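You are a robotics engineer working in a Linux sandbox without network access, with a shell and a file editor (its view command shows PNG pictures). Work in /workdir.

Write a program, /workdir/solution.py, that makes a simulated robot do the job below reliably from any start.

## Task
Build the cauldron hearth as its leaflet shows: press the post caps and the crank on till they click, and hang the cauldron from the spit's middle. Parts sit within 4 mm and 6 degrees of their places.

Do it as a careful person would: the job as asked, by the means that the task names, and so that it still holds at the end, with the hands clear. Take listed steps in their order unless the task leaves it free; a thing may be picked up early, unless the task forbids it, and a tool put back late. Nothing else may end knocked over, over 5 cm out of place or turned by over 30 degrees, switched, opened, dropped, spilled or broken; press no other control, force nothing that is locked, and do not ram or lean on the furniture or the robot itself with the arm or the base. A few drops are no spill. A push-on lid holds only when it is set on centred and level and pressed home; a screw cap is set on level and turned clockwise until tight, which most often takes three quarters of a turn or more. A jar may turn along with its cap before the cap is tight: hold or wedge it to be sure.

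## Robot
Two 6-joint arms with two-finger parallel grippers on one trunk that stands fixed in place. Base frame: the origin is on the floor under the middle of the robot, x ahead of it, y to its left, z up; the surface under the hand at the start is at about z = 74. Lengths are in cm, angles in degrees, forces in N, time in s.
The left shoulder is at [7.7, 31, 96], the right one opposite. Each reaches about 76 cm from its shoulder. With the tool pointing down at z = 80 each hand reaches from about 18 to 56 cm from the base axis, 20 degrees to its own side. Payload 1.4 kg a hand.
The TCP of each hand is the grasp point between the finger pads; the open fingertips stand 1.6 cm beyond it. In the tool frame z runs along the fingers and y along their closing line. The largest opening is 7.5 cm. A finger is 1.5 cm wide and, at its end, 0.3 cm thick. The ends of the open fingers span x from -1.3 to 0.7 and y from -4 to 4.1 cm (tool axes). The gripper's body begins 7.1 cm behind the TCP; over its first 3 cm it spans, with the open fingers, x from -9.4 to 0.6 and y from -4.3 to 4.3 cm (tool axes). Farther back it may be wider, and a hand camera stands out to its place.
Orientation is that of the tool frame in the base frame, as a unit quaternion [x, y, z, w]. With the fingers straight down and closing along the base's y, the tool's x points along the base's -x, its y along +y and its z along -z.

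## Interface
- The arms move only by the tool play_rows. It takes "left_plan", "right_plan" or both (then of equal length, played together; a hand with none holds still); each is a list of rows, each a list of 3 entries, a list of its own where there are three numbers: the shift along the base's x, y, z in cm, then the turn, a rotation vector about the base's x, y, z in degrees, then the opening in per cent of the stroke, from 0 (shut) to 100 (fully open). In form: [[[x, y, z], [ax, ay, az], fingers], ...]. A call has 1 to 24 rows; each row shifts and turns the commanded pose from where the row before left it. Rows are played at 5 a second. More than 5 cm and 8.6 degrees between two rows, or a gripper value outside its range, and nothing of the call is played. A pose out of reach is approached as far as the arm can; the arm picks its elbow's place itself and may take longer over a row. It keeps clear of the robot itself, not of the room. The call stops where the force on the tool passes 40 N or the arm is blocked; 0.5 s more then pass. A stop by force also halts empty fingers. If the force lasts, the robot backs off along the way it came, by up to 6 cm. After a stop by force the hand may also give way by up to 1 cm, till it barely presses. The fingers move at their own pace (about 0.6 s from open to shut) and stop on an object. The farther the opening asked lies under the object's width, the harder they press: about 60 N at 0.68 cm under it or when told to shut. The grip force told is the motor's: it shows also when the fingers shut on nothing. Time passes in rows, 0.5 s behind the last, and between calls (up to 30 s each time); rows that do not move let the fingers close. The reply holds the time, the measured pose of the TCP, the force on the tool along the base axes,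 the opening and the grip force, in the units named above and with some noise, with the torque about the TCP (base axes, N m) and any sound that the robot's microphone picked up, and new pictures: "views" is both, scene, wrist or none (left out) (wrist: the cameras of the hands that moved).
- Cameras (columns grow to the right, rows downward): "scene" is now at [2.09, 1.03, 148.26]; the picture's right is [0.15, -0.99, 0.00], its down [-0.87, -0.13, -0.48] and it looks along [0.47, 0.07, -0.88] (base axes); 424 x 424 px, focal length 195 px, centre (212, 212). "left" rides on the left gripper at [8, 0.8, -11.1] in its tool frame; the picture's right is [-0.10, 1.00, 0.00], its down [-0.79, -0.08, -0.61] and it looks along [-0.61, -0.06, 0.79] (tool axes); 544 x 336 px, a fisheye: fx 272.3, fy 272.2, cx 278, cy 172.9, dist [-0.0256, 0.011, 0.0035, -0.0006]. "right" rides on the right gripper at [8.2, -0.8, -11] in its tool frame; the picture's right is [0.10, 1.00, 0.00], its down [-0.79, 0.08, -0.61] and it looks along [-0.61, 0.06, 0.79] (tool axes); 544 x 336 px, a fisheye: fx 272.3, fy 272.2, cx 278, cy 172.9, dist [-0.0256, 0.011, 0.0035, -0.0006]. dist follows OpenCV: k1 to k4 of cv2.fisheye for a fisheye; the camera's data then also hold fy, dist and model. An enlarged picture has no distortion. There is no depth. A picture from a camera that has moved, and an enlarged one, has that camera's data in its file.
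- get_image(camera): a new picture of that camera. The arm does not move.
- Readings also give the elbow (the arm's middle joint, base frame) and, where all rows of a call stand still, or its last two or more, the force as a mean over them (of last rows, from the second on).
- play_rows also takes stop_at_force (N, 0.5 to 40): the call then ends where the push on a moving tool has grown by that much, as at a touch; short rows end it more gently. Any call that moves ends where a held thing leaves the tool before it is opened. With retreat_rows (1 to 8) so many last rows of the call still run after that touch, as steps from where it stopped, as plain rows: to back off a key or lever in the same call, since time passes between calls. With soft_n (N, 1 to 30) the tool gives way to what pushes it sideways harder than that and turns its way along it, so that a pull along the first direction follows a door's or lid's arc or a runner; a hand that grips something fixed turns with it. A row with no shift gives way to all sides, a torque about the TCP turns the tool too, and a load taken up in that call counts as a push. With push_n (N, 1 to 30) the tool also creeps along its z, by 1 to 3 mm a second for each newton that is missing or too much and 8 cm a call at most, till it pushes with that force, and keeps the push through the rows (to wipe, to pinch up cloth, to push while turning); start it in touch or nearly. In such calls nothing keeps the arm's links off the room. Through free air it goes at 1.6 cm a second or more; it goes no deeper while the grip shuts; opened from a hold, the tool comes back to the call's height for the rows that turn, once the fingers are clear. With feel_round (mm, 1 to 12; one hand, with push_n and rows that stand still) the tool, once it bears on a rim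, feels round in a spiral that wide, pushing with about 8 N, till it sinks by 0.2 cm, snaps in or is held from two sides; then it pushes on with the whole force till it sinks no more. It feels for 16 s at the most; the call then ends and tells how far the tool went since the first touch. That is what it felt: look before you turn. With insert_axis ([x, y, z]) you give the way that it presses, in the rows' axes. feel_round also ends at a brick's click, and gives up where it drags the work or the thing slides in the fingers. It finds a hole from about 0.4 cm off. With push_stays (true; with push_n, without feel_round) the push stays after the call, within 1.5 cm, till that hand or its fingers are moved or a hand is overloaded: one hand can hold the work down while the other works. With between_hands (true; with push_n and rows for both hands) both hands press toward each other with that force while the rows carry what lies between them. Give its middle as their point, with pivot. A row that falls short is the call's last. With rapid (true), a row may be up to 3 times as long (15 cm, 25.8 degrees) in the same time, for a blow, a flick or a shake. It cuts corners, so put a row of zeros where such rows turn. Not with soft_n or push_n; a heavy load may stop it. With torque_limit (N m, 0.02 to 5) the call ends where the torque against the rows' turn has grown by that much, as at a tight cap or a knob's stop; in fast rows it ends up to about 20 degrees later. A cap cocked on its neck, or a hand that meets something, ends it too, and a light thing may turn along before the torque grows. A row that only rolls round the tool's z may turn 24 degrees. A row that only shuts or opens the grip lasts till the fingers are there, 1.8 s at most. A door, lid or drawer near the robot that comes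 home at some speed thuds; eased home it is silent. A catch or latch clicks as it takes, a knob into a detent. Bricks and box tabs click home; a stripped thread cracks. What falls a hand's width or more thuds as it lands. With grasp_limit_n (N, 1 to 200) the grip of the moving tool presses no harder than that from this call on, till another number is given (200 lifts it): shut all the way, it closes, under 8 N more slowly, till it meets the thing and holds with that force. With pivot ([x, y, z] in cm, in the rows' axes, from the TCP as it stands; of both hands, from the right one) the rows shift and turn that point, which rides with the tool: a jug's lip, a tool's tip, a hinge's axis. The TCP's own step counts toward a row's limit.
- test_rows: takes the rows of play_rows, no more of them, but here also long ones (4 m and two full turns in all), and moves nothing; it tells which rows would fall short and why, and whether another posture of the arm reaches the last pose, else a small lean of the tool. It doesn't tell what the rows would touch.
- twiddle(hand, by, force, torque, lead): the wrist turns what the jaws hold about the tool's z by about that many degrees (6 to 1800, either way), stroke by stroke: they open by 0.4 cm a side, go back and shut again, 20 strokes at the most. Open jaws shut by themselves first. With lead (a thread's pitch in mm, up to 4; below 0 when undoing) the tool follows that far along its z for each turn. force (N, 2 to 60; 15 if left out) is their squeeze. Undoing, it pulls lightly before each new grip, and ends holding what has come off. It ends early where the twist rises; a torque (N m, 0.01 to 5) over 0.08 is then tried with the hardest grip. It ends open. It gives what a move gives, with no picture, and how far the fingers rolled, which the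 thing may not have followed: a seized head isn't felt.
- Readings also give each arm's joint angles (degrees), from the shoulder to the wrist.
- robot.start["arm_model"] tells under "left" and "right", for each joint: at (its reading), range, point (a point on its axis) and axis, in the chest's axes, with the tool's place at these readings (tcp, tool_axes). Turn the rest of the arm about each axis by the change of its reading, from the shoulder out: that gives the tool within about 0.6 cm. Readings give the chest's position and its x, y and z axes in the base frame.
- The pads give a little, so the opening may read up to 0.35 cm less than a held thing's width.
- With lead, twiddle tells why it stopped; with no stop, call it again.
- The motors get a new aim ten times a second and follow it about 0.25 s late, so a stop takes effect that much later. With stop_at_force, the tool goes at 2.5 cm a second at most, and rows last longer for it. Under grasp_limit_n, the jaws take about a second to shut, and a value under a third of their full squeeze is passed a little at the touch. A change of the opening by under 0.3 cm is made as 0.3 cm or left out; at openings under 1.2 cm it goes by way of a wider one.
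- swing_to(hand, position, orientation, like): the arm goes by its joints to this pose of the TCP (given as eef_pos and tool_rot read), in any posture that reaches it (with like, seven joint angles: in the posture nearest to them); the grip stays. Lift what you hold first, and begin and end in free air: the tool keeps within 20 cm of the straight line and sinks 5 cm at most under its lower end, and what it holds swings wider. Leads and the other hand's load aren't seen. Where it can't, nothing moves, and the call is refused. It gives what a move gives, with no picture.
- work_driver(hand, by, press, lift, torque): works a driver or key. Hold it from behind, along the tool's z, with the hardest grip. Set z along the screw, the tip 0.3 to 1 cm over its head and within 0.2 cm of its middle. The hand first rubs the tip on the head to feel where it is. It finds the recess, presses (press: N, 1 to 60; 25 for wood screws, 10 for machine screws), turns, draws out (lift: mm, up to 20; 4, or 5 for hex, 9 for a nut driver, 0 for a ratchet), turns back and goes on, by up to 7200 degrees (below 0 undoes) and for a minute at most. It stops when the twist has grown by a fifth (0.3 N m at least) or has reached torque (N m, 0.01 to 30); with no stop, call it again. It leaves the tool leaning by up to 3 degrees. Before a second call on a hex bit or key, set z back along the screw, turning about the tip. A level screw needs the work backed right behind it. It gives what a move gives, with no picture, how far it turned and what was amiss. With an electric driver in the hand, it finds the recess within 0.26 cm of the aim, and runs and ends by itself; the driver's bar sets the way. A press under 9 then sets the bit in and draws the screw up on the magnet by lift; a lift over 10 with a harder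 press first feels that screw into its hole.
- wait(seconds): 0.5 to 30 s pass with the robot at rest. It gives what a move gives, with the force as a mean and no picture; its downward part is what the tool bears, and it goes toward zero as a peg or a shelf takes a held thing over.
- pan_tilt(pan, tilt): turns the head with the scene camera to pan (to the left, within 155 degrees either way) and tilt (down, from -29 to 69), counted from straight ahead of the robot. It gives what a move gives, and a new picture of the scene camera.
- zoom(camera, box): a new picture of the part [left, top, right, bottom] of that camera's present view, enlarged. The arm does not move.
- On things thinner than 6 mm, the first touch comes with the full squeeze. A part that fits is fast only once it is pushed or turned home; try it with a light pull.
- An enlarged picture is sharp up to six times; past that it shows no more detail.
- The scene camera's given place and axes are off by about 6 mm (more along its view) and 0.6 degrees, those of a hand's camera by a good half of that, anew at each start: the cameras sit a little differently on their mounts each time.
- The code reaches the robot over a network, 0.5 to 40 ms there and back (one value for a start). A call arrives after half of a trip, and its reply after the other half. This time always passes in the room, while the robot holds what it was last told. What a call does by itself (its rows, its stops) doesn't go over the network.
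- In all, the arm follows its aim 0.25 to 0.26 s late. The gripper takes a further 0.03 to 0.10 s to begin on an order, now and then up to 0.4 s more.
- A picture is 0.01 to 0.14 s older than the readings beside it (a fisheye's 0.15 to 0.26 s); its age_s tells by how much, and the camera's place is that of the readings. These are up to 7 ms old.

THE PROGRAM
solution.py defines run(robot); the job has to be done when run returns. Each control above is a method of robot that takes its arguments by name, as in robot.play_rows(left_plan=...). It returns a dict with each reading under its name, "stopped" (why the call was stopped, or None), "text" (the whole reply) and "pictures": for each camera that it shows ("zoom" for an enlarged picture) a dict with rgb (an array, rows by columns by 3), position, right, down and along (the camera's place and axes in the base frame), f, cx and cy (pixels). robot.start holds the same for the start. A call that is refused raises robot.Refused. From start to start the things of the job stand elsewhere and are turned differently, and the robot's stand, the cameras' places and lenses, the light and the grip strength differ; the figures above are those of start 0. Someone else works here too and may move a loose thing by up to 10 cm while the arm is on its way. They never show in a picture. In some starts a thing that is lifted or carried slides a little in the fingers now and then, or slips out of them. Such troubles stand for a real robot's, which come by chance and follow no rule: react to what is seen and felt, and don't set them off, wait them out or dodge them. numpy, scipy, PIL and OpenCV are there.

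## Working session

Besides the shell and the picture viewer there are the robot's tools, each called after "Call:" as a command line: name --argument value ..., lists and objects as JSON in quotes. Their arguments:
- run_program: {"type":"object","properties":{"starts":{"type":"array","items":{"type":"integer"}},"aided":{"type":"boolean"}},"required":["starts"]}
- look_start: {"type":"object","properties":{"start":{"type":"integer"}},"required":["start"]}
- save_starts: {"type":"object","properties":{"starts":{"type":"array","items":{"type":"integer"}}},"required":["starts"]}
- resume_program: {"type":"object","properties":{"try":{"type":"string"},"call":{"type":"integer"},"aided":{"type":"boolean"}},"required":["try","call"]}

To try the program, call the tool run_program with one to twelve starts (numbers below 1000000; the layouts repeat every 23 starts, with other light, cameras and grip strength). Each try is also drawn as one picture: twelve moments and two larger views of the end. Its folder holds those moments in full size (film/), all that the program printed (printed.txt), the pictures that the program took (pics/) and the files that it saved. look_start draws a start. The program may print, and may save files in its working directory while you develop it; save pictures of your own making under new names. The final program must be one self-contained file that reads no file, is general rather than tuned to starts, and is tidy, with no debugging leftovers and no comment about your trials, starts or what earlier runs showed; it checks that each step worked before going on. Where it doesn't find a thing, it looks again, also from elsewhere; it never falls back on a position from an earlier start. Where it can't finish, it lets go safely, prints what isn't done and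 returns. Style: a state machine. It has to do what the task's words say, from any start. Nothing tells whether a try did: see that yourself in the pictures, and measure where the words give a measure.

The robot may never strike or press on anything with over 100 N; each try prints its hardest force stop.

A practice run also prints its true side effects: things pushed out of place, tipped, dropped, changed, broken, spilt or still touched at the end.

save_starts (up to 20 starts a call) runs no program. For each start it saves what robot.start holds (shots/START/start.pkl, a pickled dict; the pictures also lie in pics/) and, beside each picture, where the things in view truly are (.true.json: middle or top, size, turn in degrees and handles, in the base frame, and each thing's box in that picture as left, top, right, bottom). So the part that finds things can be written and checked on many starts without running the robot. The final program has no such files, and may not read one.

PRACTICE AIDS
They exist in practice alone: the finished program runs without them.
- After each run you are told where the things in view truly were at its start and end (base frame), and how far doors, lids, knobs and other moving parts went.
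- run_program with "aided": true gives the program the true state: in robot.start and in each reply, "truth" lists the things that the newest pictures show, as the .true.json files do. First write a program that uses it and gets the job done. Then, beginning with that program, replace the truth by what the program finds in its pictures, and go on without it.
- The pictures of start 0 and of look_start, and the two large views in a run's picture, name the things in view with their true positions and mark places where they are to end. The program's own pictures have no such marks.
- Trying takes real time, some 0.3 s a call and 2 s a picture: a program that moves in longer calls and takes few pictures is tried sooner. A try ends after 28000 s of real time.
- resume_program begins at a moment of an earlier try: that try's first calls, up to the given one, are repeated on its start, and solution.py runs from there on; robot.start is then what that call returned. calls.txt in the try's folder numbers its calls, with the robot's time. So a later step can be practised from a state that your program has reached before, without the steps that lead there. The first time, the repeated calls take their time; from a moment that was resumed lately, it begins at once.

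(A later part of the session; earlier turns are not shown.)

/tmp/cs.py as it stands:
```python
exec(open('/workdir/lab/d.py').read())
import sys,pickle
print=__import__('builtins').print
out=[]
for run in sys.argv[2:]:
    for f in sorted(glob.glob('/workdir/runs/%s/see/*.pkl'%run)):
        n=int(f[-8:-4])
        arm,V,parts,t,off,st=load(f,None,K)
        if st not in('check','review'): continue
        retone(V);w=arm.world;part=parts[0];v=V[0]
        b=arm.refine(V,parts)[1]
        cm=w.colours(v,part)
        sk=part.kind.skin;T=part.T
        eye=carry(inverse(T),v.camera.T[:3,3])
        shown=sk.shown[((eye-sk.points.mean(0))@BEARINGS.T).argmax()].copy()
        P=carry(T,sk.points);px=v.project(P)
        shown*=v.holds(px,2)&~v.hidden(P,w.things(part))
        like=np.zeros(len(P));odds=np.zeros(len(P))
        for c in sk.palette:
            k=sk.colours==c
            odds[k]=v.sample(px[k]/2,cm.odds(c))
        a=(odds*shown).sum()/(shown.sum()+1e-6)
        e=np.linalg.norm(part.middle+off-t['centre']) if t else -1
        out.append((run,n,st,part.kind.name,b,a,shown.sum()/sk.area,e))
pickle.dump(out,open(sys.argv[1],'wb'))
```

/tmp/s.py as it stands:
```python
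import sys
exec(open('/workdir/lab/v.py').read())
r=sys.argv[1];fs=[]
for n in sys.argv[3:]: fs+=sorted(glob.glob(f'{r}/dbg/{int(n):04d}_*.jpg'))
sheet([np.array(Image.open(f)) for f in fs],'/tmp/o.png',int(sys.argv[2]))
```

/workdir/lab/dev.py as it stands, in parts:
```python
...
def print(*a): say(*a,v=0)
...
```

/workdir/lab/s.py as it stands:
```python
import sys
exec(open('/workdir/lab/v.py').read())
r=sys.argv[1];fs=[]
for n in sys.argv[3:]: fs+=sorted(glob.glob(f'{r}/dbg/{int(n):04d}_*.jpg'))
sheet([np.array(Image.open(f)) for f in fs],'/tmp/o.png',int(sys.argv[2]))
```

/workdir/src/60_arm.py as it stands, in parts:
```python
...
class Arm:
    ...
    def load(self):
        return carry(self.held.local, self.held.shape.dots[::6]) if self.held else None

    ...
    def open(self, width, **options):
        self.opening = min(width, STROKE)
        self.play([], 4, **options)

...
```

```bash
cd /workdir && python3 - <<'E'
import pickle,numpy as np
O=pickle.load(open('/tmp/cs1.pkl','rb'))+pickle.load(open('/tmp/cs2.pkl','rb'))
R=sorted([o for o in O if o[4]>.45],key=lambda o:o[4]+o[5])[:14]
for o in R: print(o[0][4:],o[1],o[2],o[3],np.round(o[4:],2))
print([ (o[0][4:],o[1],o[3],np.round(o[4:],2)) for o in O if o[4]<=.45])
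E
cat /tmp/g.py | head -30
```

```text
start16 762 check little gear [ 0.5  -0.06  0.8  -1.  ]
start16 937 review little gear [ 0.59 -0.08  0.57 -1.  ]
start16 922 review log [0.51 0.19 0.96 0.17]
start39 597 check little gear [0.72 0.04 0.23 0.15]
start146 777 review log [0.57 0.2  0.96 1.37]
start37 773 review log [0.58 0.21 0.99 0.18]
start143 821 review log [0.58 0.21 0.96 0.12]
start40 776 review log [0.64 0.2  1.04 0.08]
start147 715 review log [0.68 0.19 0.99 0.1 ]
start145 603 check little gear [0.65 0.22 0.19 0.18]
start145 173 check ring [0.79 0.1  0.76 0.04]
start39 756 review log [0.7  0.2  0.96 0.1 ]
start145 752 review log [0.69 0.22 0.99 0.06]
start142 255 check log [0.73 0.19 1.07 0.28]
[('start16', 759, 'little gear', array([ 0.35, -0.04,  0.71, -1.  ])), ('start144', 731, 'cauldron', array([0.44, 0.01, 1.07, 0.49])), ('start144', 733, 'cauldron', array([0.33, 0.38, 1.09, 0.53])), ('start144', 735, 'cauldron', array([0.36, 0.34, 1.12, 0.61]))]
import glob,re,numpy as np
for f in sorted(glob.glob('/workdir/runs/0[34][0-9]_start*/full.txt')):
    if f.split('/')[-2][:3]<'035': continue
    L=open(f).read().split('\n');cur=None;out=[]
    for i,l in enumerate(L):
        m=re.match(r'\d+ plan (.*) (left|right) w',l)
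        if m: cur=m.group(1) if 'gear' in m.group(1) else None;at=[];sees=0;st='';e=None;z=re.search(r' z (\[.*?\])',l).group(1)
        if not cur: continue
        if ' - carry' in l: st='ins';sees=0;at=[]
        if st=='ins' and ' see ' in l:
            sees+=1
            if sees==3:
                m=re.search(r' e \[(.*?)\]',l);e=m and m.group(1)
        m=re.match(r'\d+ at \[(.*?)\].*F \[(.*?)\]',l)
        if m and st: at.append((st,-float(m.group(1).split()[1])))
        if ' - insert' in l: st='push'
        if (' - push' in l or 'setback' in l) and st:
            p=[a for s,a in at if s=='push'];q=[a for s,a in at if s=='ins']
            out.append('%s n%d ins %.2f min %s e %s'%(cur[0],sees//3,q[-1] if q else 9,'%.2f'%min(p) if p else '-',e));st=''
    if out: print(f.split('/')[-2][:3]+f.split('/')[-2][9:].rjust(4),' | '.join(out))
```

```bash
cd /workdir && grep -h "heard" runs/03[4-9]*/full.txt runs/04*/full.txt | sed 's/^[0-9]* > //' | sed 's/.*heard/heard/' | cut -c1-60 | sort | uniq -c | sort -rn | head; grep -c thud runs/03[6-9]*/full.txt runs/04*/full.txt | grep -v ":0"; python3 /tmp/g.py | cut -c1-230 | tail -32
```

```text
    122 heard: snap
      6 heard: thud
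      2 heard: pop, thud
runs/036_start102/full.txt:2
runs/037_start119/full.txt:1
runs/038_start122/full.txt:1
runs/038_start123/full.txt:1
runs/043_start16/full.txt:1
036  98 b n1 ins 1.03 min -1.25 e 0. -0.06 -0.01 | l n1 ins 0.25 min -0.84 e -0.01 -0.01 0. 
036  99 b n1 ins 1.08 min -1.24 e 0.05 -0.01 -0.  | l n1 ins 0.15 min -0.82 e 0.08 0. 0.06
037 100 b n1 ins 0.86 min -1.02 e 0.12 -0.02 0.  | l n3 ins 0.26 min -1.00 e 0.05 0.07 0.13
037 103 b n1 ins 0.85 min -1.12 e 0.03 0.02 0.08 | l n1 ins 0.04 min -1.01 e 0.01 0.01 0.08
037 115 b n1 ins 0.87 min -1.15 e 0.12 0. 0.07 | l n1 ins 0.12 min -1.07 e 0.09 0.02 0.04
037 116 b n1 ins 0.82 min -0.99 e -0.03 0.02 0.09 | l n1 ins 0.13 min -0.41 e -0.02 -0.06 0.05
037 117 b n1 ins 0.78 min -1.31 e 0.07 0. 0.02 | l n1 ins 0.15 min -0.98 e 0.23 0.04 0.03
037 118 b n1 ins 0.92 min -1.06 e -0.04 0.01 -0.02 | l n1 ins 0.19 min -1.01 e -0.03 -0.07 0.07
037 119 b n1 ins 0.94 min -1.30 e 0.03 -0. 0.  | l n1 ins 0.17 min -1.00 e -0.05 -0.08 0.12
038 102 b n1 ins 0.87 min -1.12 e 0.11 0.04 0.08 | l n1 ins 0.20 min -1.02 e 0.06 0.03 0.02
038 120 b n1 ins 0.70 min -1.20 e 0.12 0.06 0.03 | l n1 ins 0.03 min -1.01 e 0.19 0.12 -0.04
038 121 b n1 ins 0.85 min -1.15 e 0.08 -0.03 0.06 | l n1 ins -0.02 min -1.08 e -0.03 -0.02 0.13
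038 123 b n1 ins 0.97 min -1.22 e -0.02 -0.02 0.08 | l n1 ins 0.18 min -0.99 e -0.05 0.05 0.08
038 124 b n1 ins 0.86 min -1.39 e 0.01 0.01 0.  | l n2 ins 0.12 min -0.96 e 0.45 -0.14 -0. 
038 125 b n1 ins 0.82 min -1.15 e 0.02 0.01 -0.  | l n1 ins 0.35 min -0.91 e 0.02 -0.09 0.04
038 126 b n1 ins 0.89 min -1.25 e 0.16 0.07 0.06 | l n1 ins 0.20 min -1.02 e 0.16 0.14 0.1
040 138 b n1 ins 0.86 min -1.16 e 0.06 -0.02 0.09 | l n1 ins 0.16 min -1.06 e 0.07 0.12 0.09
040 139 b n1 ins 0.91 min -1.12 e 0.06 -0.01 0.03 | l n1 ins 0.24 min -0.95 e -0.05 0.04 0.08
040 140 b n1 ins 0.87 min -1.11 e 0.05 0.05 0.05 | l n2 ins 0.27 min -0.96 e 0.1 0.09 0.02
040 141 b n1 ins 0.90 min -1.17 e -0.1 -0.04 -0.  | l n1 ins 0.21 min -1.02 e -0.2 -0.06 0.08
040 142 b n1 ins 0.96 min -1.18 e 0.14 0.01 -0.03 | l n1 ins 0.23 min -0.98 e 0.11 0.05 0.05
040 143 b n1 ins 0.89 min -1.16 e 0.04 -0. 0.05 | l n6 ins 2.52 min - e 0.07 -0.01 -0.02 | l n1 ins 0.18 min -0.97 e 0.1 0.01 0.09
040 144 b n1 ins 0.87 min -1.07 e -0.21 -0.02 0.03 | l n1 ins 0.13 min -1.05 e -0.28 -0.07 0.03
040 145 b n1 ins 1.01 min -1.15 e -0.04 -0.05 0.1 | l n1 ins 0.08 min -1.04 e -0.14 -0.08 0.09
040 146 b n1 ins 0.97 min -1.07 e -0.01 -0.03 0.08 | l n1 ins 0.10 min -0.97 e 0.01 0.07 0.09
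040 147 b n1 ins 0.80 min -1.18 e 0.1 -0. 0.11 | l n1 ins 0.02 min -1.12 e 0.01 -0.03 0.12
043  16 b n1 ins 0.73 min -1.34 e 0.03 -0.08 -0.04 | l n5 ins 0.60 min 0.27 e -0.13 -0.2 0.02
043  36 b n1 ins 0.69 min -1.19 e -0.09 -0.04 0.12 | l n5 ins 0.21 min -0.87 e 0.47 -0.07 -0.02
043  37 b n1 ins 0.71 min -1.24 e 0.05 -0.02 0.07 | l n1 ins 0.00 min -1.02 e 0.2 0.02 0.02
043  38 b n1 ins 0.86 min -1.17 e -0.1 -0.02 0.04 | l n1 ins 0.28 min -0.95 e 0.04 -0.04 0.06
043  39 b n1 ins 0.95 min -1.09 e 0.02 -0.09 0.01 | l n1 ins 0.14 min -1.00 e 0.03 0.06 0.15
043  40 b n1 ins 0.94 min -1.08 e -0.12 -0.05 0.07 | l n1 ins 0.07 min -0.98 e -0.09 -0.07 0.02
```

```bash
cd /workdir && sed -i 's/^        a=(odds\*shown).*/        ar,wh=cm.score(sk,T[None,:3,:3],T[None,:3,3]);a=float(ar[0]\/wh[0])/' /tmp/cs.py && (python3 /tmp/cs.py /tmp/cs1.pkl 043_start16 043_start36 043_start37 040_start140 040_start141 040_start142 040_start143 &  python3 /tmp/cs.py /tmp/cs2.pkl 043_start38 043_start39 043_start40 040_start144 040_start145 040_start146 040_start147; wait) 2>&1 | tail -5; python3 - <<'E'
import pickle,numpy as np
O=pickle.load(open('/tmp/cs1.pkl','rb'))+pickle.load(open('/tmp/cs2.pkl','rb'))
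R=sorted([o for o in O if o[4]>.45],key=lambda o:o[4]+o[5])[:10]
for o in R: print(o[0][4:],o[1],o[2],o[3],np.round(o[4:],2))
E
```

```text
start16 762 check little gear [ 0.5  -0.07  0.8  -1.  ]
start16 937 review little gear [ 0.59 -0.05  0.57 -1.  ]
start145 603 check little gear [0.65 0.01 0.19 0.18]
start16 922 review log [0.51 0.19 0.96 0.17]
start39 597 check little gear [0.72 0.   0.23 0.15]
start144 601 check little gear [ 0.75 -0.01  0.23  0.14]
start146 777 review log [0.57 0.2  0.96 1.37]
start37 773 review log [0.58 0.21 0.99 0.18]
start143 821 review log [0.58 0.21 0.96 0.12]
start40 776 review log [0.64 0.2  1.04 0.08]
```

```bash
cd /workdir && grep -n "plan little\|setback\|placed little" runs/043_start36/full.txt runs/043_start16/full.txt runs/040_start143/full.txt | cut -c1-170; awk '$1>=636 && $1<=720' runs/043_start36/full.txt | grep -v " at \[" | cut -c1-150
```

```text
runs/043_start36/full.txt:470:643 plan little gear right w 3.43 pad [-0.3 0. 0.6] z [0. 0.6 -0.8] off 3.00
runs/043_start36/full.txt:473:648 setback: the little gear isn't where it was
runs/043_start36/full.txt:475:651 setback: stopped in row 5 (right hand): the force on the tool passed its limit at 40 N (the readings are from after the stop); the comma
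runs/043_start36/full.txt:481:661 plan little gear right w 3.43 pad [-0.3 0. 0.6] z [0.1 0.5 -0.9] off 3.00
runs/043_start36/full.txt:593:779 placed little gear miss [0.11 0.04 0.48] true off [-0.1 0. -0.1] 890s
runs/043_start16/full.txt:443:589 setback: the big gear has slipped from the fingers
runs/043_start16/full.txt:481:644 plan little gear right w 3.43 pad [-0.3 0. 0.5] z [0. 0.2 -1.] off 4.50
runs/043_start16/full.txt:591:762 placed little gear miss [-0.16 0.13 1.97] true off 917s
runs/040_start143/full.txt:430:544 plan little gear right w 3.43 pad [-0.3 0. 0.5] z [-0. 0.2 -1.] off 4.50
runs/040_start143/full.txt:547:670 setback: the little gear doesn't go in
runs/040_start143/full.txt:567:692 placed little gear miss [-0.09 0.18 1.94] true off [-0.1 0. -0.2] 1114s
636 see crank [0. 0.87] h 0.02 p 0.20 1.2 e [-0.35 -0.13 -0.04] tilt 90.0/90 ray 0.8%
638 see crank [0. 0.85] h 0.00 p 0.01 0.2 e [-0.38 -0.25 -0.08] tilt 90.1/90 ray 0.7%
643 - set_down 28s
643 - choose 0s
643 plan little gear right w 3.43 pad [-0.3 0. 0.6] z [0. 0.6 -0.8] off 3.00
646 see little gear [0. 0.54] h 0.06 p 0.03 0.1 e [0.07 -0.2 0.1] tilt 90.0/90 ray -0.8%
648 see little gear [0. 0.43] h 0.29 p 0.14 0.1 e [0.19 -0.14 0.12] tilt 90.0/90 ray -0.8%
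648 setback: the little gear isn't where it was
651 > stopped in row 5 (right hand): the force on the tool passed its limit at 40 N (the readings are from after the stop); the commanded pose is now 
651 setback: stopped in row 5 (right hand): the force on the tool passed its limit at 40 N (the readings are from after the stop); the commanded pose 
654 see post [0.93 0.98] h 0.08 p 0.02 0.2 e [0.12 -0.02 0.01] tilt 0.1/0 ray 0.3%
656 see post [0.93 0.95] h 0.11 p 0.01 0.2 e [-0.04 -0.01 0.02] tilt 0.2/0 ray -0.1%
656 - recover 5s
661 inspect little gear True [0.15 0.71] [60. -7.8 76.7] e [-0.22 -0.33 0.1] tilt 89.6/90 ray 0.1%
661 - choose 15s
661 plan little gear right w 3.43 pad [-0.3 0. 0.6] z [0.1 0.5 -0.9] off 3.00
665 see little gear [0. 0.92] h 0.02 p 0.02 0.1 e [-0.13 -0.44 -0.04] tilt 91.2/90 ray -0.0%
667 see little gear [0. 0.96] h 0.23 p 0.09 0.1 e [-0.17 -0.36 -0.05] tilt 91.1/90 ray 0.1%
672 - pick 12s
673 see little gear [0. 0.89] h 0.08 p 0.09 1.5 e [-0.04 -0.4 -0.43] tilt 91.5/90 ray 3.0%
675 - carry 5s
676 see little gear [0. 0.89 0.78 0. ] h 0.20 p 0.08 0.4 e [0.61 -0.02 -0.06] tilt 90.9/89 ray 4.1%
678 see little gear [0. 0.85 0.8 0.96] h 0.05 p 0.02 0.2 e [0.58 -0.04 -0.06] tilt 90.6/90 ray 3.9%
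681 see little gear [0. 0.83 0.87 0.85] h 0.11 p 0.01 0.0 e [0.47 -0.07 -0.02] tilt 90.1/90 ray 3.1%
692 see little gear [0. 0.86 0.9 0.84] h 0.09 p 0.01 0.2 e [0.67 -0.2 -0.08] tilt 90.6/90 ray 4.6%
694 see little gear [0. 0.85 0.8 0.96] h 0.01 p 0.02 0.2 e [0.56 -0.16 -0.06] tilt 90.0/90 ray 3.8%
701 see little gear [0. 0.88 0.86 0.91] h 0.08 p 0.01 0.3 e [0.47 -0.15 -0.04] tilt 90.1/90 ray 3.2%
712 see little gear [0. 0.85 0.84 0.77] h 0.08 p 0.01 0.3 e [0.55 -0.2 -0.04] tilt 90.5/90 ray 3.7%
714 see little gear [0. 0.87 0.77 0.98] h 0.10 p 0.02 0.1 e [0.56 -0.2 -0.13] tilt 90.1/90 ray 3.8%
```

```bash
cd /workdir && cat src/68_plan.py src/55_grips.py; awk '$1>=325 && $1<=352' runs/043_start38/full.txt | grep -v " at \[" | cut -c1-150;  awk '$1>=672 && $1<=700' runs/043_start38/full.txt | grep -v " at \[" | cut -c1-150
```

```text
# ---------------------------------------------------------------- plans

def pick_costs(arm, part, lenient=False, but=(), also=()):
    """What speaks against each grip and twin for lifting a part from where it lies."""
    grips, lift = part.kind.grips, [shift(0, 0, h) @ part.T for h in (0, 1.5, 3)]
    space = Space(arm, [part, *but], alone=True, lenient=lenient, also=also)
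    return 2 * grips.costs(space, lift, TAKE_SLACK) + grips.drawbacks[:, None]


def plan_pick(arms, part, seat, barred, lenient):
    """The arm, the grip and its twin with which a part is best taken to its seat; None if there are none.

    On its way the part may be passed to the other hand, or set down and taken anew.
    barred are the hand poses that have been tried in vain."""
    grips, picks, places, plans = part.kind.grips, {}, {}, []
    for arm in arms:
        picks[arm] = pick_costs(arm, part, lenient)
        if seat.has_entered(part):
            picks[arm] += 3 * seat.strain(arm, part.T @ grips.poses)
        for T in barred:
            picks[arm] += 6 * (np.abs(part.T @ grips.poses - T).max((2, 3)) < 0.6)
        places[arm] = seat.costs(grips, Space(arm, [part], alone=True, lenient=lenient))[0]
    anew = min(cost.min() for cost in places.values()) + SET_DOWN_COST * (1 + len(barred)) + grips.lay_costs
    for arm in arms:
        total = picks[arm].min(1) + np.minimum(places[arm], anew)
        plans.append((total.min(), arm, total.argmin()))
    for arm in arms:
        if picks[arm].min() + places[arm.other].min() + PASSING_COST < min(plan[0] for plan in plans):
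            passing = Handover(arm, grips, picks[arm].min(1), arm.other, grips, places[arm.other] + grips.drawbacks)
            plans.append((passing.cost + PASSING_COST, arm, passing.give))
    cost, arm, k = min(plans, key=lambda plan: plan[0])
    return (arm, k, picks[arm][k].argmin()) if np.isfinite(cost) else None


def cheapest(costs):
    """Of the costs that each arm has for each grip and twin: the least, and that arm, grip and twin."""
    arm = min(costs, key=lambda arm: costs[arm].min())
    return costs[arm].min(), (arm, *np.unravel_index(costs[arm].argmin(), costs[arm].shape))


def plan_removal(arms, part, lenient=False):
    """The cost of taking a part up to lay it elsewhere, and the arm, grip and twin for that."""
    return cheapest({arm: pick_costs(arm, part, lenient) + part.kind.grips.lay_costs[:, None] for arm in arms})


def plan_clearing(arms, part):
    """A loose part that keeps the hands from another one, and the arm, grip and twin to take it away with; or None."""
    tree, plans = cKDTree(carry(part.T, part.shape.dots)), [(np.inf, None)]
    for other in arms[0].world.parts:
        distance = tree.query(carry(other.T, other.shape.dots))[0].min()
        if other.found and other is not part and not other.seat and distance < 25:
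            afterward = min(pick_costs(arm, part, but=[other]).min() for arm in arms)
            cost, plan = plan_removal(arms, other)
            plans.append((cost + min(afterward, SET_DOWN_COST + distance if distance < 8 else np.inf), (other, *plan)))
    return min(plans, key=lambda plan: plan[0])[1]


def plan_rescue(arms, seats):
    """A loose part that the hearth would shut in before its turn, and the arm, grip and twin to move it with; or None."""
    for part in arms[0].world.parts:
        if part.found and not part.seat:
            built = next(seat for seat in seats if seat.kind is part.kind and not seat.part).yet_to_come()
            later = min(pick_costs(arm, part, True, also=built).min() for arm in arms)
            if later > RESCUE_COST:
                cost, plan = plan_removal(arms, part, True)
                if cost + RESCUE_COST < later:
                    return part, *plan
    return None


def plan_set_down(arm, seat, waiting):
    """The pose in which a hand best lays its part on the board, to be taken to a seat later; None if there is none.

    It leaves room for taking the waiting parts. One that is held badly is moved and turned as little as may be."""
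    part, world, rng = arm.held, arm.world, arm.world.rng
    kind, held, now, space = part.kind, part.local, part.T[:3, :3], Space(arm, alone=True)
    levelled = turn_onto(now @ kind.ups[(kind.ups @ now[2]).argmax()], EZ) @ now
    R = [turn(EZ, rng.uniform(0, 360)) @ turn_onto(up, EZ) for up in rng.choice(kind.ups, 10000)]
    R = np.array(R + [turn(EZ, rng.normal(0, 30)) @ U for U in (levelled, levelled, now) * 1000])
    spots = carry(world.slab.T, rng.uniform((-15, -30, 0), (9, 30, 0), (len(R), 3)))
    poses = pose(R, world.drop(kind, R, spots - R @ kind.shape.centre)[0])
    dots = carry(poses, kind.shape.dots[::len(kind.shape.dots) // 40])
    x, y, _ = np.moveaxis(carry(inverse(world.slab.T), dots), -1, 0)
    inside = np.min([np.minimum(v - low, high - v) for v, (low, high) in zip((x, y), BOARD_EDGES)], (0, 2))
    room = clearance(space.tree, dots, np.zeros(dots.shape[1]), 6.0)
    free = (inside > 1) & (room > 1.2) & (world.level(dots).max(1) < SLAB_TOP + BOARD_Z + 0.1)
    poses, hands = poses[free], poses[free] @ inverse(held)
    fall = np.maximum(-arm.aloft(hands), 0)
    hands[:, 2, 3] += fall
    cost = space.cost(hands, arm.width + LEAVE_SLACK, -0.1) - 0.5 * room[free] + 20 * fall * (1 + fall)
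    cost += 2 * (carry(poses, kind.shape.centre)[:, 2] - SLAB_TOP)
    cost += 40 * ((poses[:, 2, :3] @ kind.ups.T).max(1) < 0.999) + 10 * kind.stands * (poses[:, 2, 2] < 0.9)
    cost += (0.2 if arm.holds_well() else 3) * np.array([np.dot(gap(T, arm.hand.T), (0.1, 0.02)) for T in hands])
    cost += space.cost(hands @ shift(0, 0, -arm.grip[1]), arm.width + LEAVE_SLACK, 0.7)
    for other in waiting:
        cost -= 0.2 * np.minimum(np.linalg.norm(poses[:, :3, 3] - other.middle, axis=1), 25)
    choice = sample(cost, 24)
    places = {a: seat.costs(kind.grips, Space(a, [part], alone=True, lenient=True))[0] for a in (arm, arm.other)}
    arm.held = None
    for i in choice:
        part.T = poses[i]
        later = [(pick_costs(a, part, also=seat.yet_to_come()).min(1) + place).min() for a, place in places.items()]
        cost[i] += min(PASSING_COST + 20, *later)
        for other in waiting:
            cost[i] += min(SET_DOWN_COST, *(pick_costs(a, other).min() for a in places))
    arm.held, part.local = part, held
    return hands[choice[cost[choice].argmin()]] if len(choice) else None


# ---------------------------------------------------------------- choosing grips

# How much wider than a part the fingers stand to take it and to let it go.
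TAKE_SLACK, LEAVE_SLACK = 1.4, 0.7
RESCUE_COST, PASSING_COST, SET_DOWN_COST = 7.0, 10.0, 22.0


class Grips:
    """Ways to hold a part: for each the tool's pose in the part's frame, once for every twin of the part."""

    def __init__(self, kind, poses, widths, drawbacks):
        self.kind, self.widths, self.drawbacks = kind, widths, drawbacks
        self.poses = pose(kind.twins) @ poses[:, None]
        self.tree = cKDTree(kind.shape.dots)
        self.stand_offs = np.full(len(poses), 3.0)
        near = np.arange(len(poses))
        while len(near):
            T = poses[near] @ pose(p=np.outer(self.stand_offs[near], -EZ))
            near = near[np.minimum(self.room(T, widths[near] + TAKE_SLACK), self.room(T, widths[near] / 2)) < 1.2]
            self.stand_offs[near] += 1.5

    def room(self, T, opening):
        return clearance(self.tree, hand_centres(T, opening), BALLS[:, 3], 1.3)

    def workable(self):
        """Those in which the hand meets the part with its pads only, and can be drawn off it."""
        keep = np.flatnonzero(self.stand_offs < 11)
        for back in (0, 0.7, 1.5, 3, 5):
            keep = keep[self.room(self.poses[keep, 0] @ shift(0, 0, -back), self.widths[keep] + 0.5) > 0.15]
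        return Grips(self.kind, self.poses[keep, 0], self.widths[keep], self.drawbacks[keep])

    @cached_property
    def lay_costs(self):
        """What speaks against each grip for laying the part down: the hand has to come from above and clear the ground."""
        ups, poses = self.kind.ups.T, self.poses[:, 0]
        lowest = (hand_centres(poses, self.widths + LEAVE_SLACK) @ ups - BALLS[:, 3:4]).min(1)
        height = lowest - (self.kind.shape.points @ ups).min(0)
        steep = -poses[:, :3, 2] @ ups
        return np.where((height > 0.06) & (steep > 0.7), 5 * (1 - steep), np.inf).min(1)

    def costs(self, space, course, slack, watch=None):
        """What speaks against each grip on a part that rests at the first pose of a course and is carried along it.

        watch is a point that the camera should see well, the way that the part goes there, and the part's pose."""
        count = self.poses.shape[1]
        poses = self.poses.reshape(-1, 4, 4)
        widths, stand_offs = np.repeat(self.widths, count), np.repeat(self.stand_offs, count)
        stages = [(course[0], 0, slack, 0.05), (course[0], 1, slack, 0.7), (course[0], 0.5, slack, 0.2),
                  (course[0], 0.2, slack, 0.1)] + [(T, 0, 0, 0.05) for T in course]
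        cost, live = np.zeros(len(poses)), np.arange(len(poses))
        for T, back, extra, need in stages:
            hands = T @ poses[live] @ pose(p=np.outer(back * stand_offs[live], -EZ))
            cost[live] = np.maximum(cost[live], space.cost(hands, widths[live] + extra, need))
            live = live[np.isfinite(cost[live])]
        if watch is not None and len(live):
            point, way, T = watch
            cameras = T @ poses[live] @ space.arm.calibration.mount
            x, y, z = carry(inverse(cameras), point).T
            slant = np.degrees(np.arccos(unit(point - cameras[:, :3, 3]) @ way))
            cost[live] += np.minimum(((slant - 52) / 20) ** 2, 4) + np.linalg.norm([x, y, z], axis=0) / 8
            cost[live] += 6 * ((np.abs(y) > 0.52 * z) | (np.abs(x) > z))
            cost[live] += 3 * space.screened(cameras[:, :3, 3], point, 3.0)
        return cost.reshape(-1, count)

    def hand(self, k, twin=0):
        """Points on the hand that has this grip, in the part's frame."""
        return ball_dots(hand_centres(self.poses[k, twin][None], self.widths[k] + LEAVE_SLACK)[0], BALLS[:, 3])


def sample(costs, n):
    """Up to n of the choices with a finite cost: all of the cheapest, ever fewer of the dearer ones."""
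    order = np.argsort(costs)[:np.isfinite(costs).sum()]
    return order[np.unique(np.geomspace(1, len(order), n).astype(int)) - 1] if len(order) else order


class Handover:
    """The best way to pass a part from one hand to the other in the air; its cost is infinite if there is none.

    Each side comes as an arm, its grips, and what each of them costs before or after the passing."""

    def __init__(self, giver, gives, give_costs, taker, takes, take_costs):
        self.cost, self.giver, self.taker, self.takes = np.inf, giver, taker, takes
        self.give = self.offer = self.take = None
        rng, pairs = giver.world.rng, []
        best_gives, best_takes = sample(give_costs, 60), sample(take_costs, 60)
        if not len(best_gives) or not len(best_takes):
            return
        twins = np.arange(0, takes.poses.shape[1], 1 + takes.kind.round)
        b, twin = (m.ravel() for m in np.meshgrid(best_takes, twins))
        for a in best_gives:
            tree, room = cKDTree(gives.hand(a)), np.full(len(b), 1.2)
            away = gives.poses[a, 0, :3, 2]
            for back, gone, slack in ((0, 0, TAKE_SLACK), (0, 0, 0), (1.5, 0, TAKE_SLACK), (4, 0, TAKE_SLACK),
                                      (0, 1.5, 0), (0, 4, 0)):
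                live = room > 0.3
                T = shift(gone * away) @ takes.poses[b[live], twin[live]] @ shift(0, 0, -back)
                centres = hand_centres(T, takes.widths[b[live]] + slack)
                room[live] = np.minimum(room[live], clearance(tree, centres, BALLS[:, 3], 1.2))
            cost = give_costs[a] + take_costs[b] + 10 * np.exp(-np.abs(room) / 0.4)
            pairs += [(cost[i], a, b[i], twin[i]) for i in np.flatnonzero(room > 0.3)]
        spaces = [Space(arm, alone=True) for arm in (giver, taker)]
        offers = pose(np.array([aim(giver.side * rng.uniform(-130, 30), rng.uniform(-10, 100), rng.uniform(-70, 70))
                                for _ in range(2500)]), rng.uniform((28, -12, 88), (44, 12, 106), (2500, 3)))
        offer_costs = spaces[0].cost(offers, STROKE, 3.0) + spaces[0].cost(offers @ shift(0, 0, -6), STROKE, 2.0)
        offers, offer_costs = offers[np.isfinite(offer_costs)], offer_costs[np.isfinite(offer_costs)]
        for cost, a, k, twin in sorted(pairs)[:400]:
            if cost + 1 > self.cost:
                break
            parts = offers @ inverse(gives.poses[a, 0])
            grasps = parts @ takes.poses[k, twin]
            ease = offer_costs + 4 * np.exp(-leeway(taker.chain.inverse(grasps)) / 7)
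            ease += 2 * (1 - parts[:, 2, 2]) * takes.kind.stands
            for i in np.argsort(ease)[:4]:
                if ease[i] < 8 and cost + ease[i] < self.cost:
                    ease[i] += self.crowding(spaces[1], offers[i], grasps[i], parts[i], takes.stand_offs[k])
                    if cost + ease[i] < self.cost:
                        self.cost, self.give, self.offer, self.take = cost + ease[i], a, offers[i], (k, twin)

    def crowding(self, space, offer, grasp, part, stand_off):
        """What speaks against the taker's pose, given the table and the giver's arm."""
        shape = self.takes.kind.shape
        hands = np.array([grasp, grasp @ shift(0, 0, -stand_off - 1)])
        cost = space.cost(hands, STROKE, 2.5, carry(inverse(grasp) @ part, shape.dots[::20])).max()
        if np.isinf(cost):
            return cost
        (ours, sizes), (theirs, _) = (arm_balls(arm.chain, arm.calibration.posture(T[None]))
                                      for arm, T in ((self.taker, grasp), (self.giver, offer)))
        for links, other_links, T in ((ours, theirs, offer), (theirs, ours, grasp)):
            tree = cKDTree(ball_dots(np.r_[other_links[0], hand_centres(T[None], STROKE)[0]], np.r_[sizes, BALLS[:, 3]]))
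            cost += np.inf if clearance(tree, links, sizes, 3.0)[0] < 2.5 else 0
        return cost


325 see pumpkin [0.94 0.92] h 0.22 p 0.23 0.3 e [-0.13 -0.03 0.11] tilt 2.0/0 ray -0.9%
325 miss [0.07 0.01 1.96]
325 placed pumpkin miss [0.07 0.01 1.96] true off [0.1 -0. -0.] 348s
325 - choose 0s
325 - look_ahead 6s
329 see little gear [0. 0.91] h 0.13 p 0.09 0.6 e [-0.3 -0.21 -0.05] tilt 90.3/90 ray 0.1%
331 see little gear [0. 0.91] h 0.14 p 0.05 0.2 e [-0.31 -0.17 -0.02] tilt 90.3/90 ray -0.1%
336 setback: the fingers missed the little gear
339 - recover 2s
339 - choose 0s
339 - look_ahead 12s
339 plan post left w 2.00 pad [0. 0. 6.] z [0.8 -0. -0.6] off 4.50
343 see post [0. 0.94] h 0.12 p 0.03 0.3 e [0.22 -0.08 -0.01] tilt 0.1/0 ray 1.3%
345 see post [0. 0.98] h 0.05 p 0.01 0.0 e [0.23 -0.07 -0.01] tilt 0.2/0 ray 1.4%
350 - pick 13s
351 see post [0. 0.96] h 0.03 p 0.05 0.1 e [0.2 -0.1 0.03] tilt 0.5/0 ray 1.4%
675 - set_down 33s
675 - choose 0s
675 plan little gear right w 3.43 pad [0.3 0. 0.5] z [0.2 0.3 -0.9] off 4.50
679 see little gear [0.9 0.89] h 0.09 p 0.11 0.3 e [-0.12 -0.09 -0.02] tilt 89.7/90 ray -0.3%
681 see little gear [0.94 0.9] h 0.03 p 0.01 0.2 e [-0.11 -0.09 -0.02] tilt 89.8/90 ray -0.4%
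685 setback: the fingers missed the little gear
691 see post [0.95 0.99] h 0.06 p 0.02 0.3 e [0.07 -0.01 -0.01] tilt 0.1/0 ray 0.2%
693 see post [0.94 0.98] h 0.02 p 0.00 0.2 e [-0.06 -0.01 0.02] tilt 0.2/0 ray -0.2%
693 - recover 8s
698 inspect little gear True [0.24 0.82] [58.3 -7.1 76.6] e [-0.19 -0.14 -0.12] tilt 89.6/90 ray 0.1%
698 - choose 7s
698 plan little gear right w 3.43 pad [-0.3 0. 0.6] z [0. 0.6 -0.8] off 3.00
```

```bash
cd /workdir && python3 lab/s.py runs/043_start36 3 673 678 681 712 && awk '$1>=714 && $1<=779' runs/043_start36/full.txt | grep " see \| - " | cut -c1-130 | tail -14
```

```text
714 see little gear [0. 0.87 0.77 0.98] h 0.10 p 0.02 0.1 e [0.56 -0.2 -0.13] tilt 90.1/90 ray 3.8%
722 see little gear [0. 0.86 0.83 0.74] h 0.04 p 0.01 0.1 e [0.63 -0.22 -0.11] tilt 90.0/90 ray 4.3%
737 see little gear [0. 0.87 0.87 0.77] h 0.06 p 0.01 0.1 e [0.62 -0.18 -0.13] tilt 89.6/91 ray 4.3%
739 see little gear [0. 0.86 0.71 0.96] h 0.06 p 0.01 0.2 e [0.62 -0.13 -0.06] tilt 90.1/90 ray 4.2%
741 see little gear [0. 0.87 0.86 0.94] h 0.09 p 0.02 0.2 e [0.42 -0.08 -0.11] tilt 90.1/90 ray 2.9%
756 see little gear [0. 0.85 0.87 0.92] h 0.13 p 0.01 0.2 e [0.46 -0.26 -0.07] tilt 90.0/90 ray 3.2%
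758 see little gear [0. 0.86 0.83 0.53] h 0.09 p 0.02 0.2 e [0.59 -0.24 -0.03] tilt 90.4/90 ray 4.0%
762 see little gear [0. 0.87 0.87 0.91] h 0.08 p 0.00 0.2 e [0.45 -0.11 -0.05] tilt 90.2/90 ray 3.1%
772 - insert 95s
775 - push 4s
778 - release 3s
779 see little gear [0. 0.95 0.86] h 0.05 p 0.06 0.2 e [0.07 -0.15 0.1] tilt 90.3/90 ray 0.3%
```

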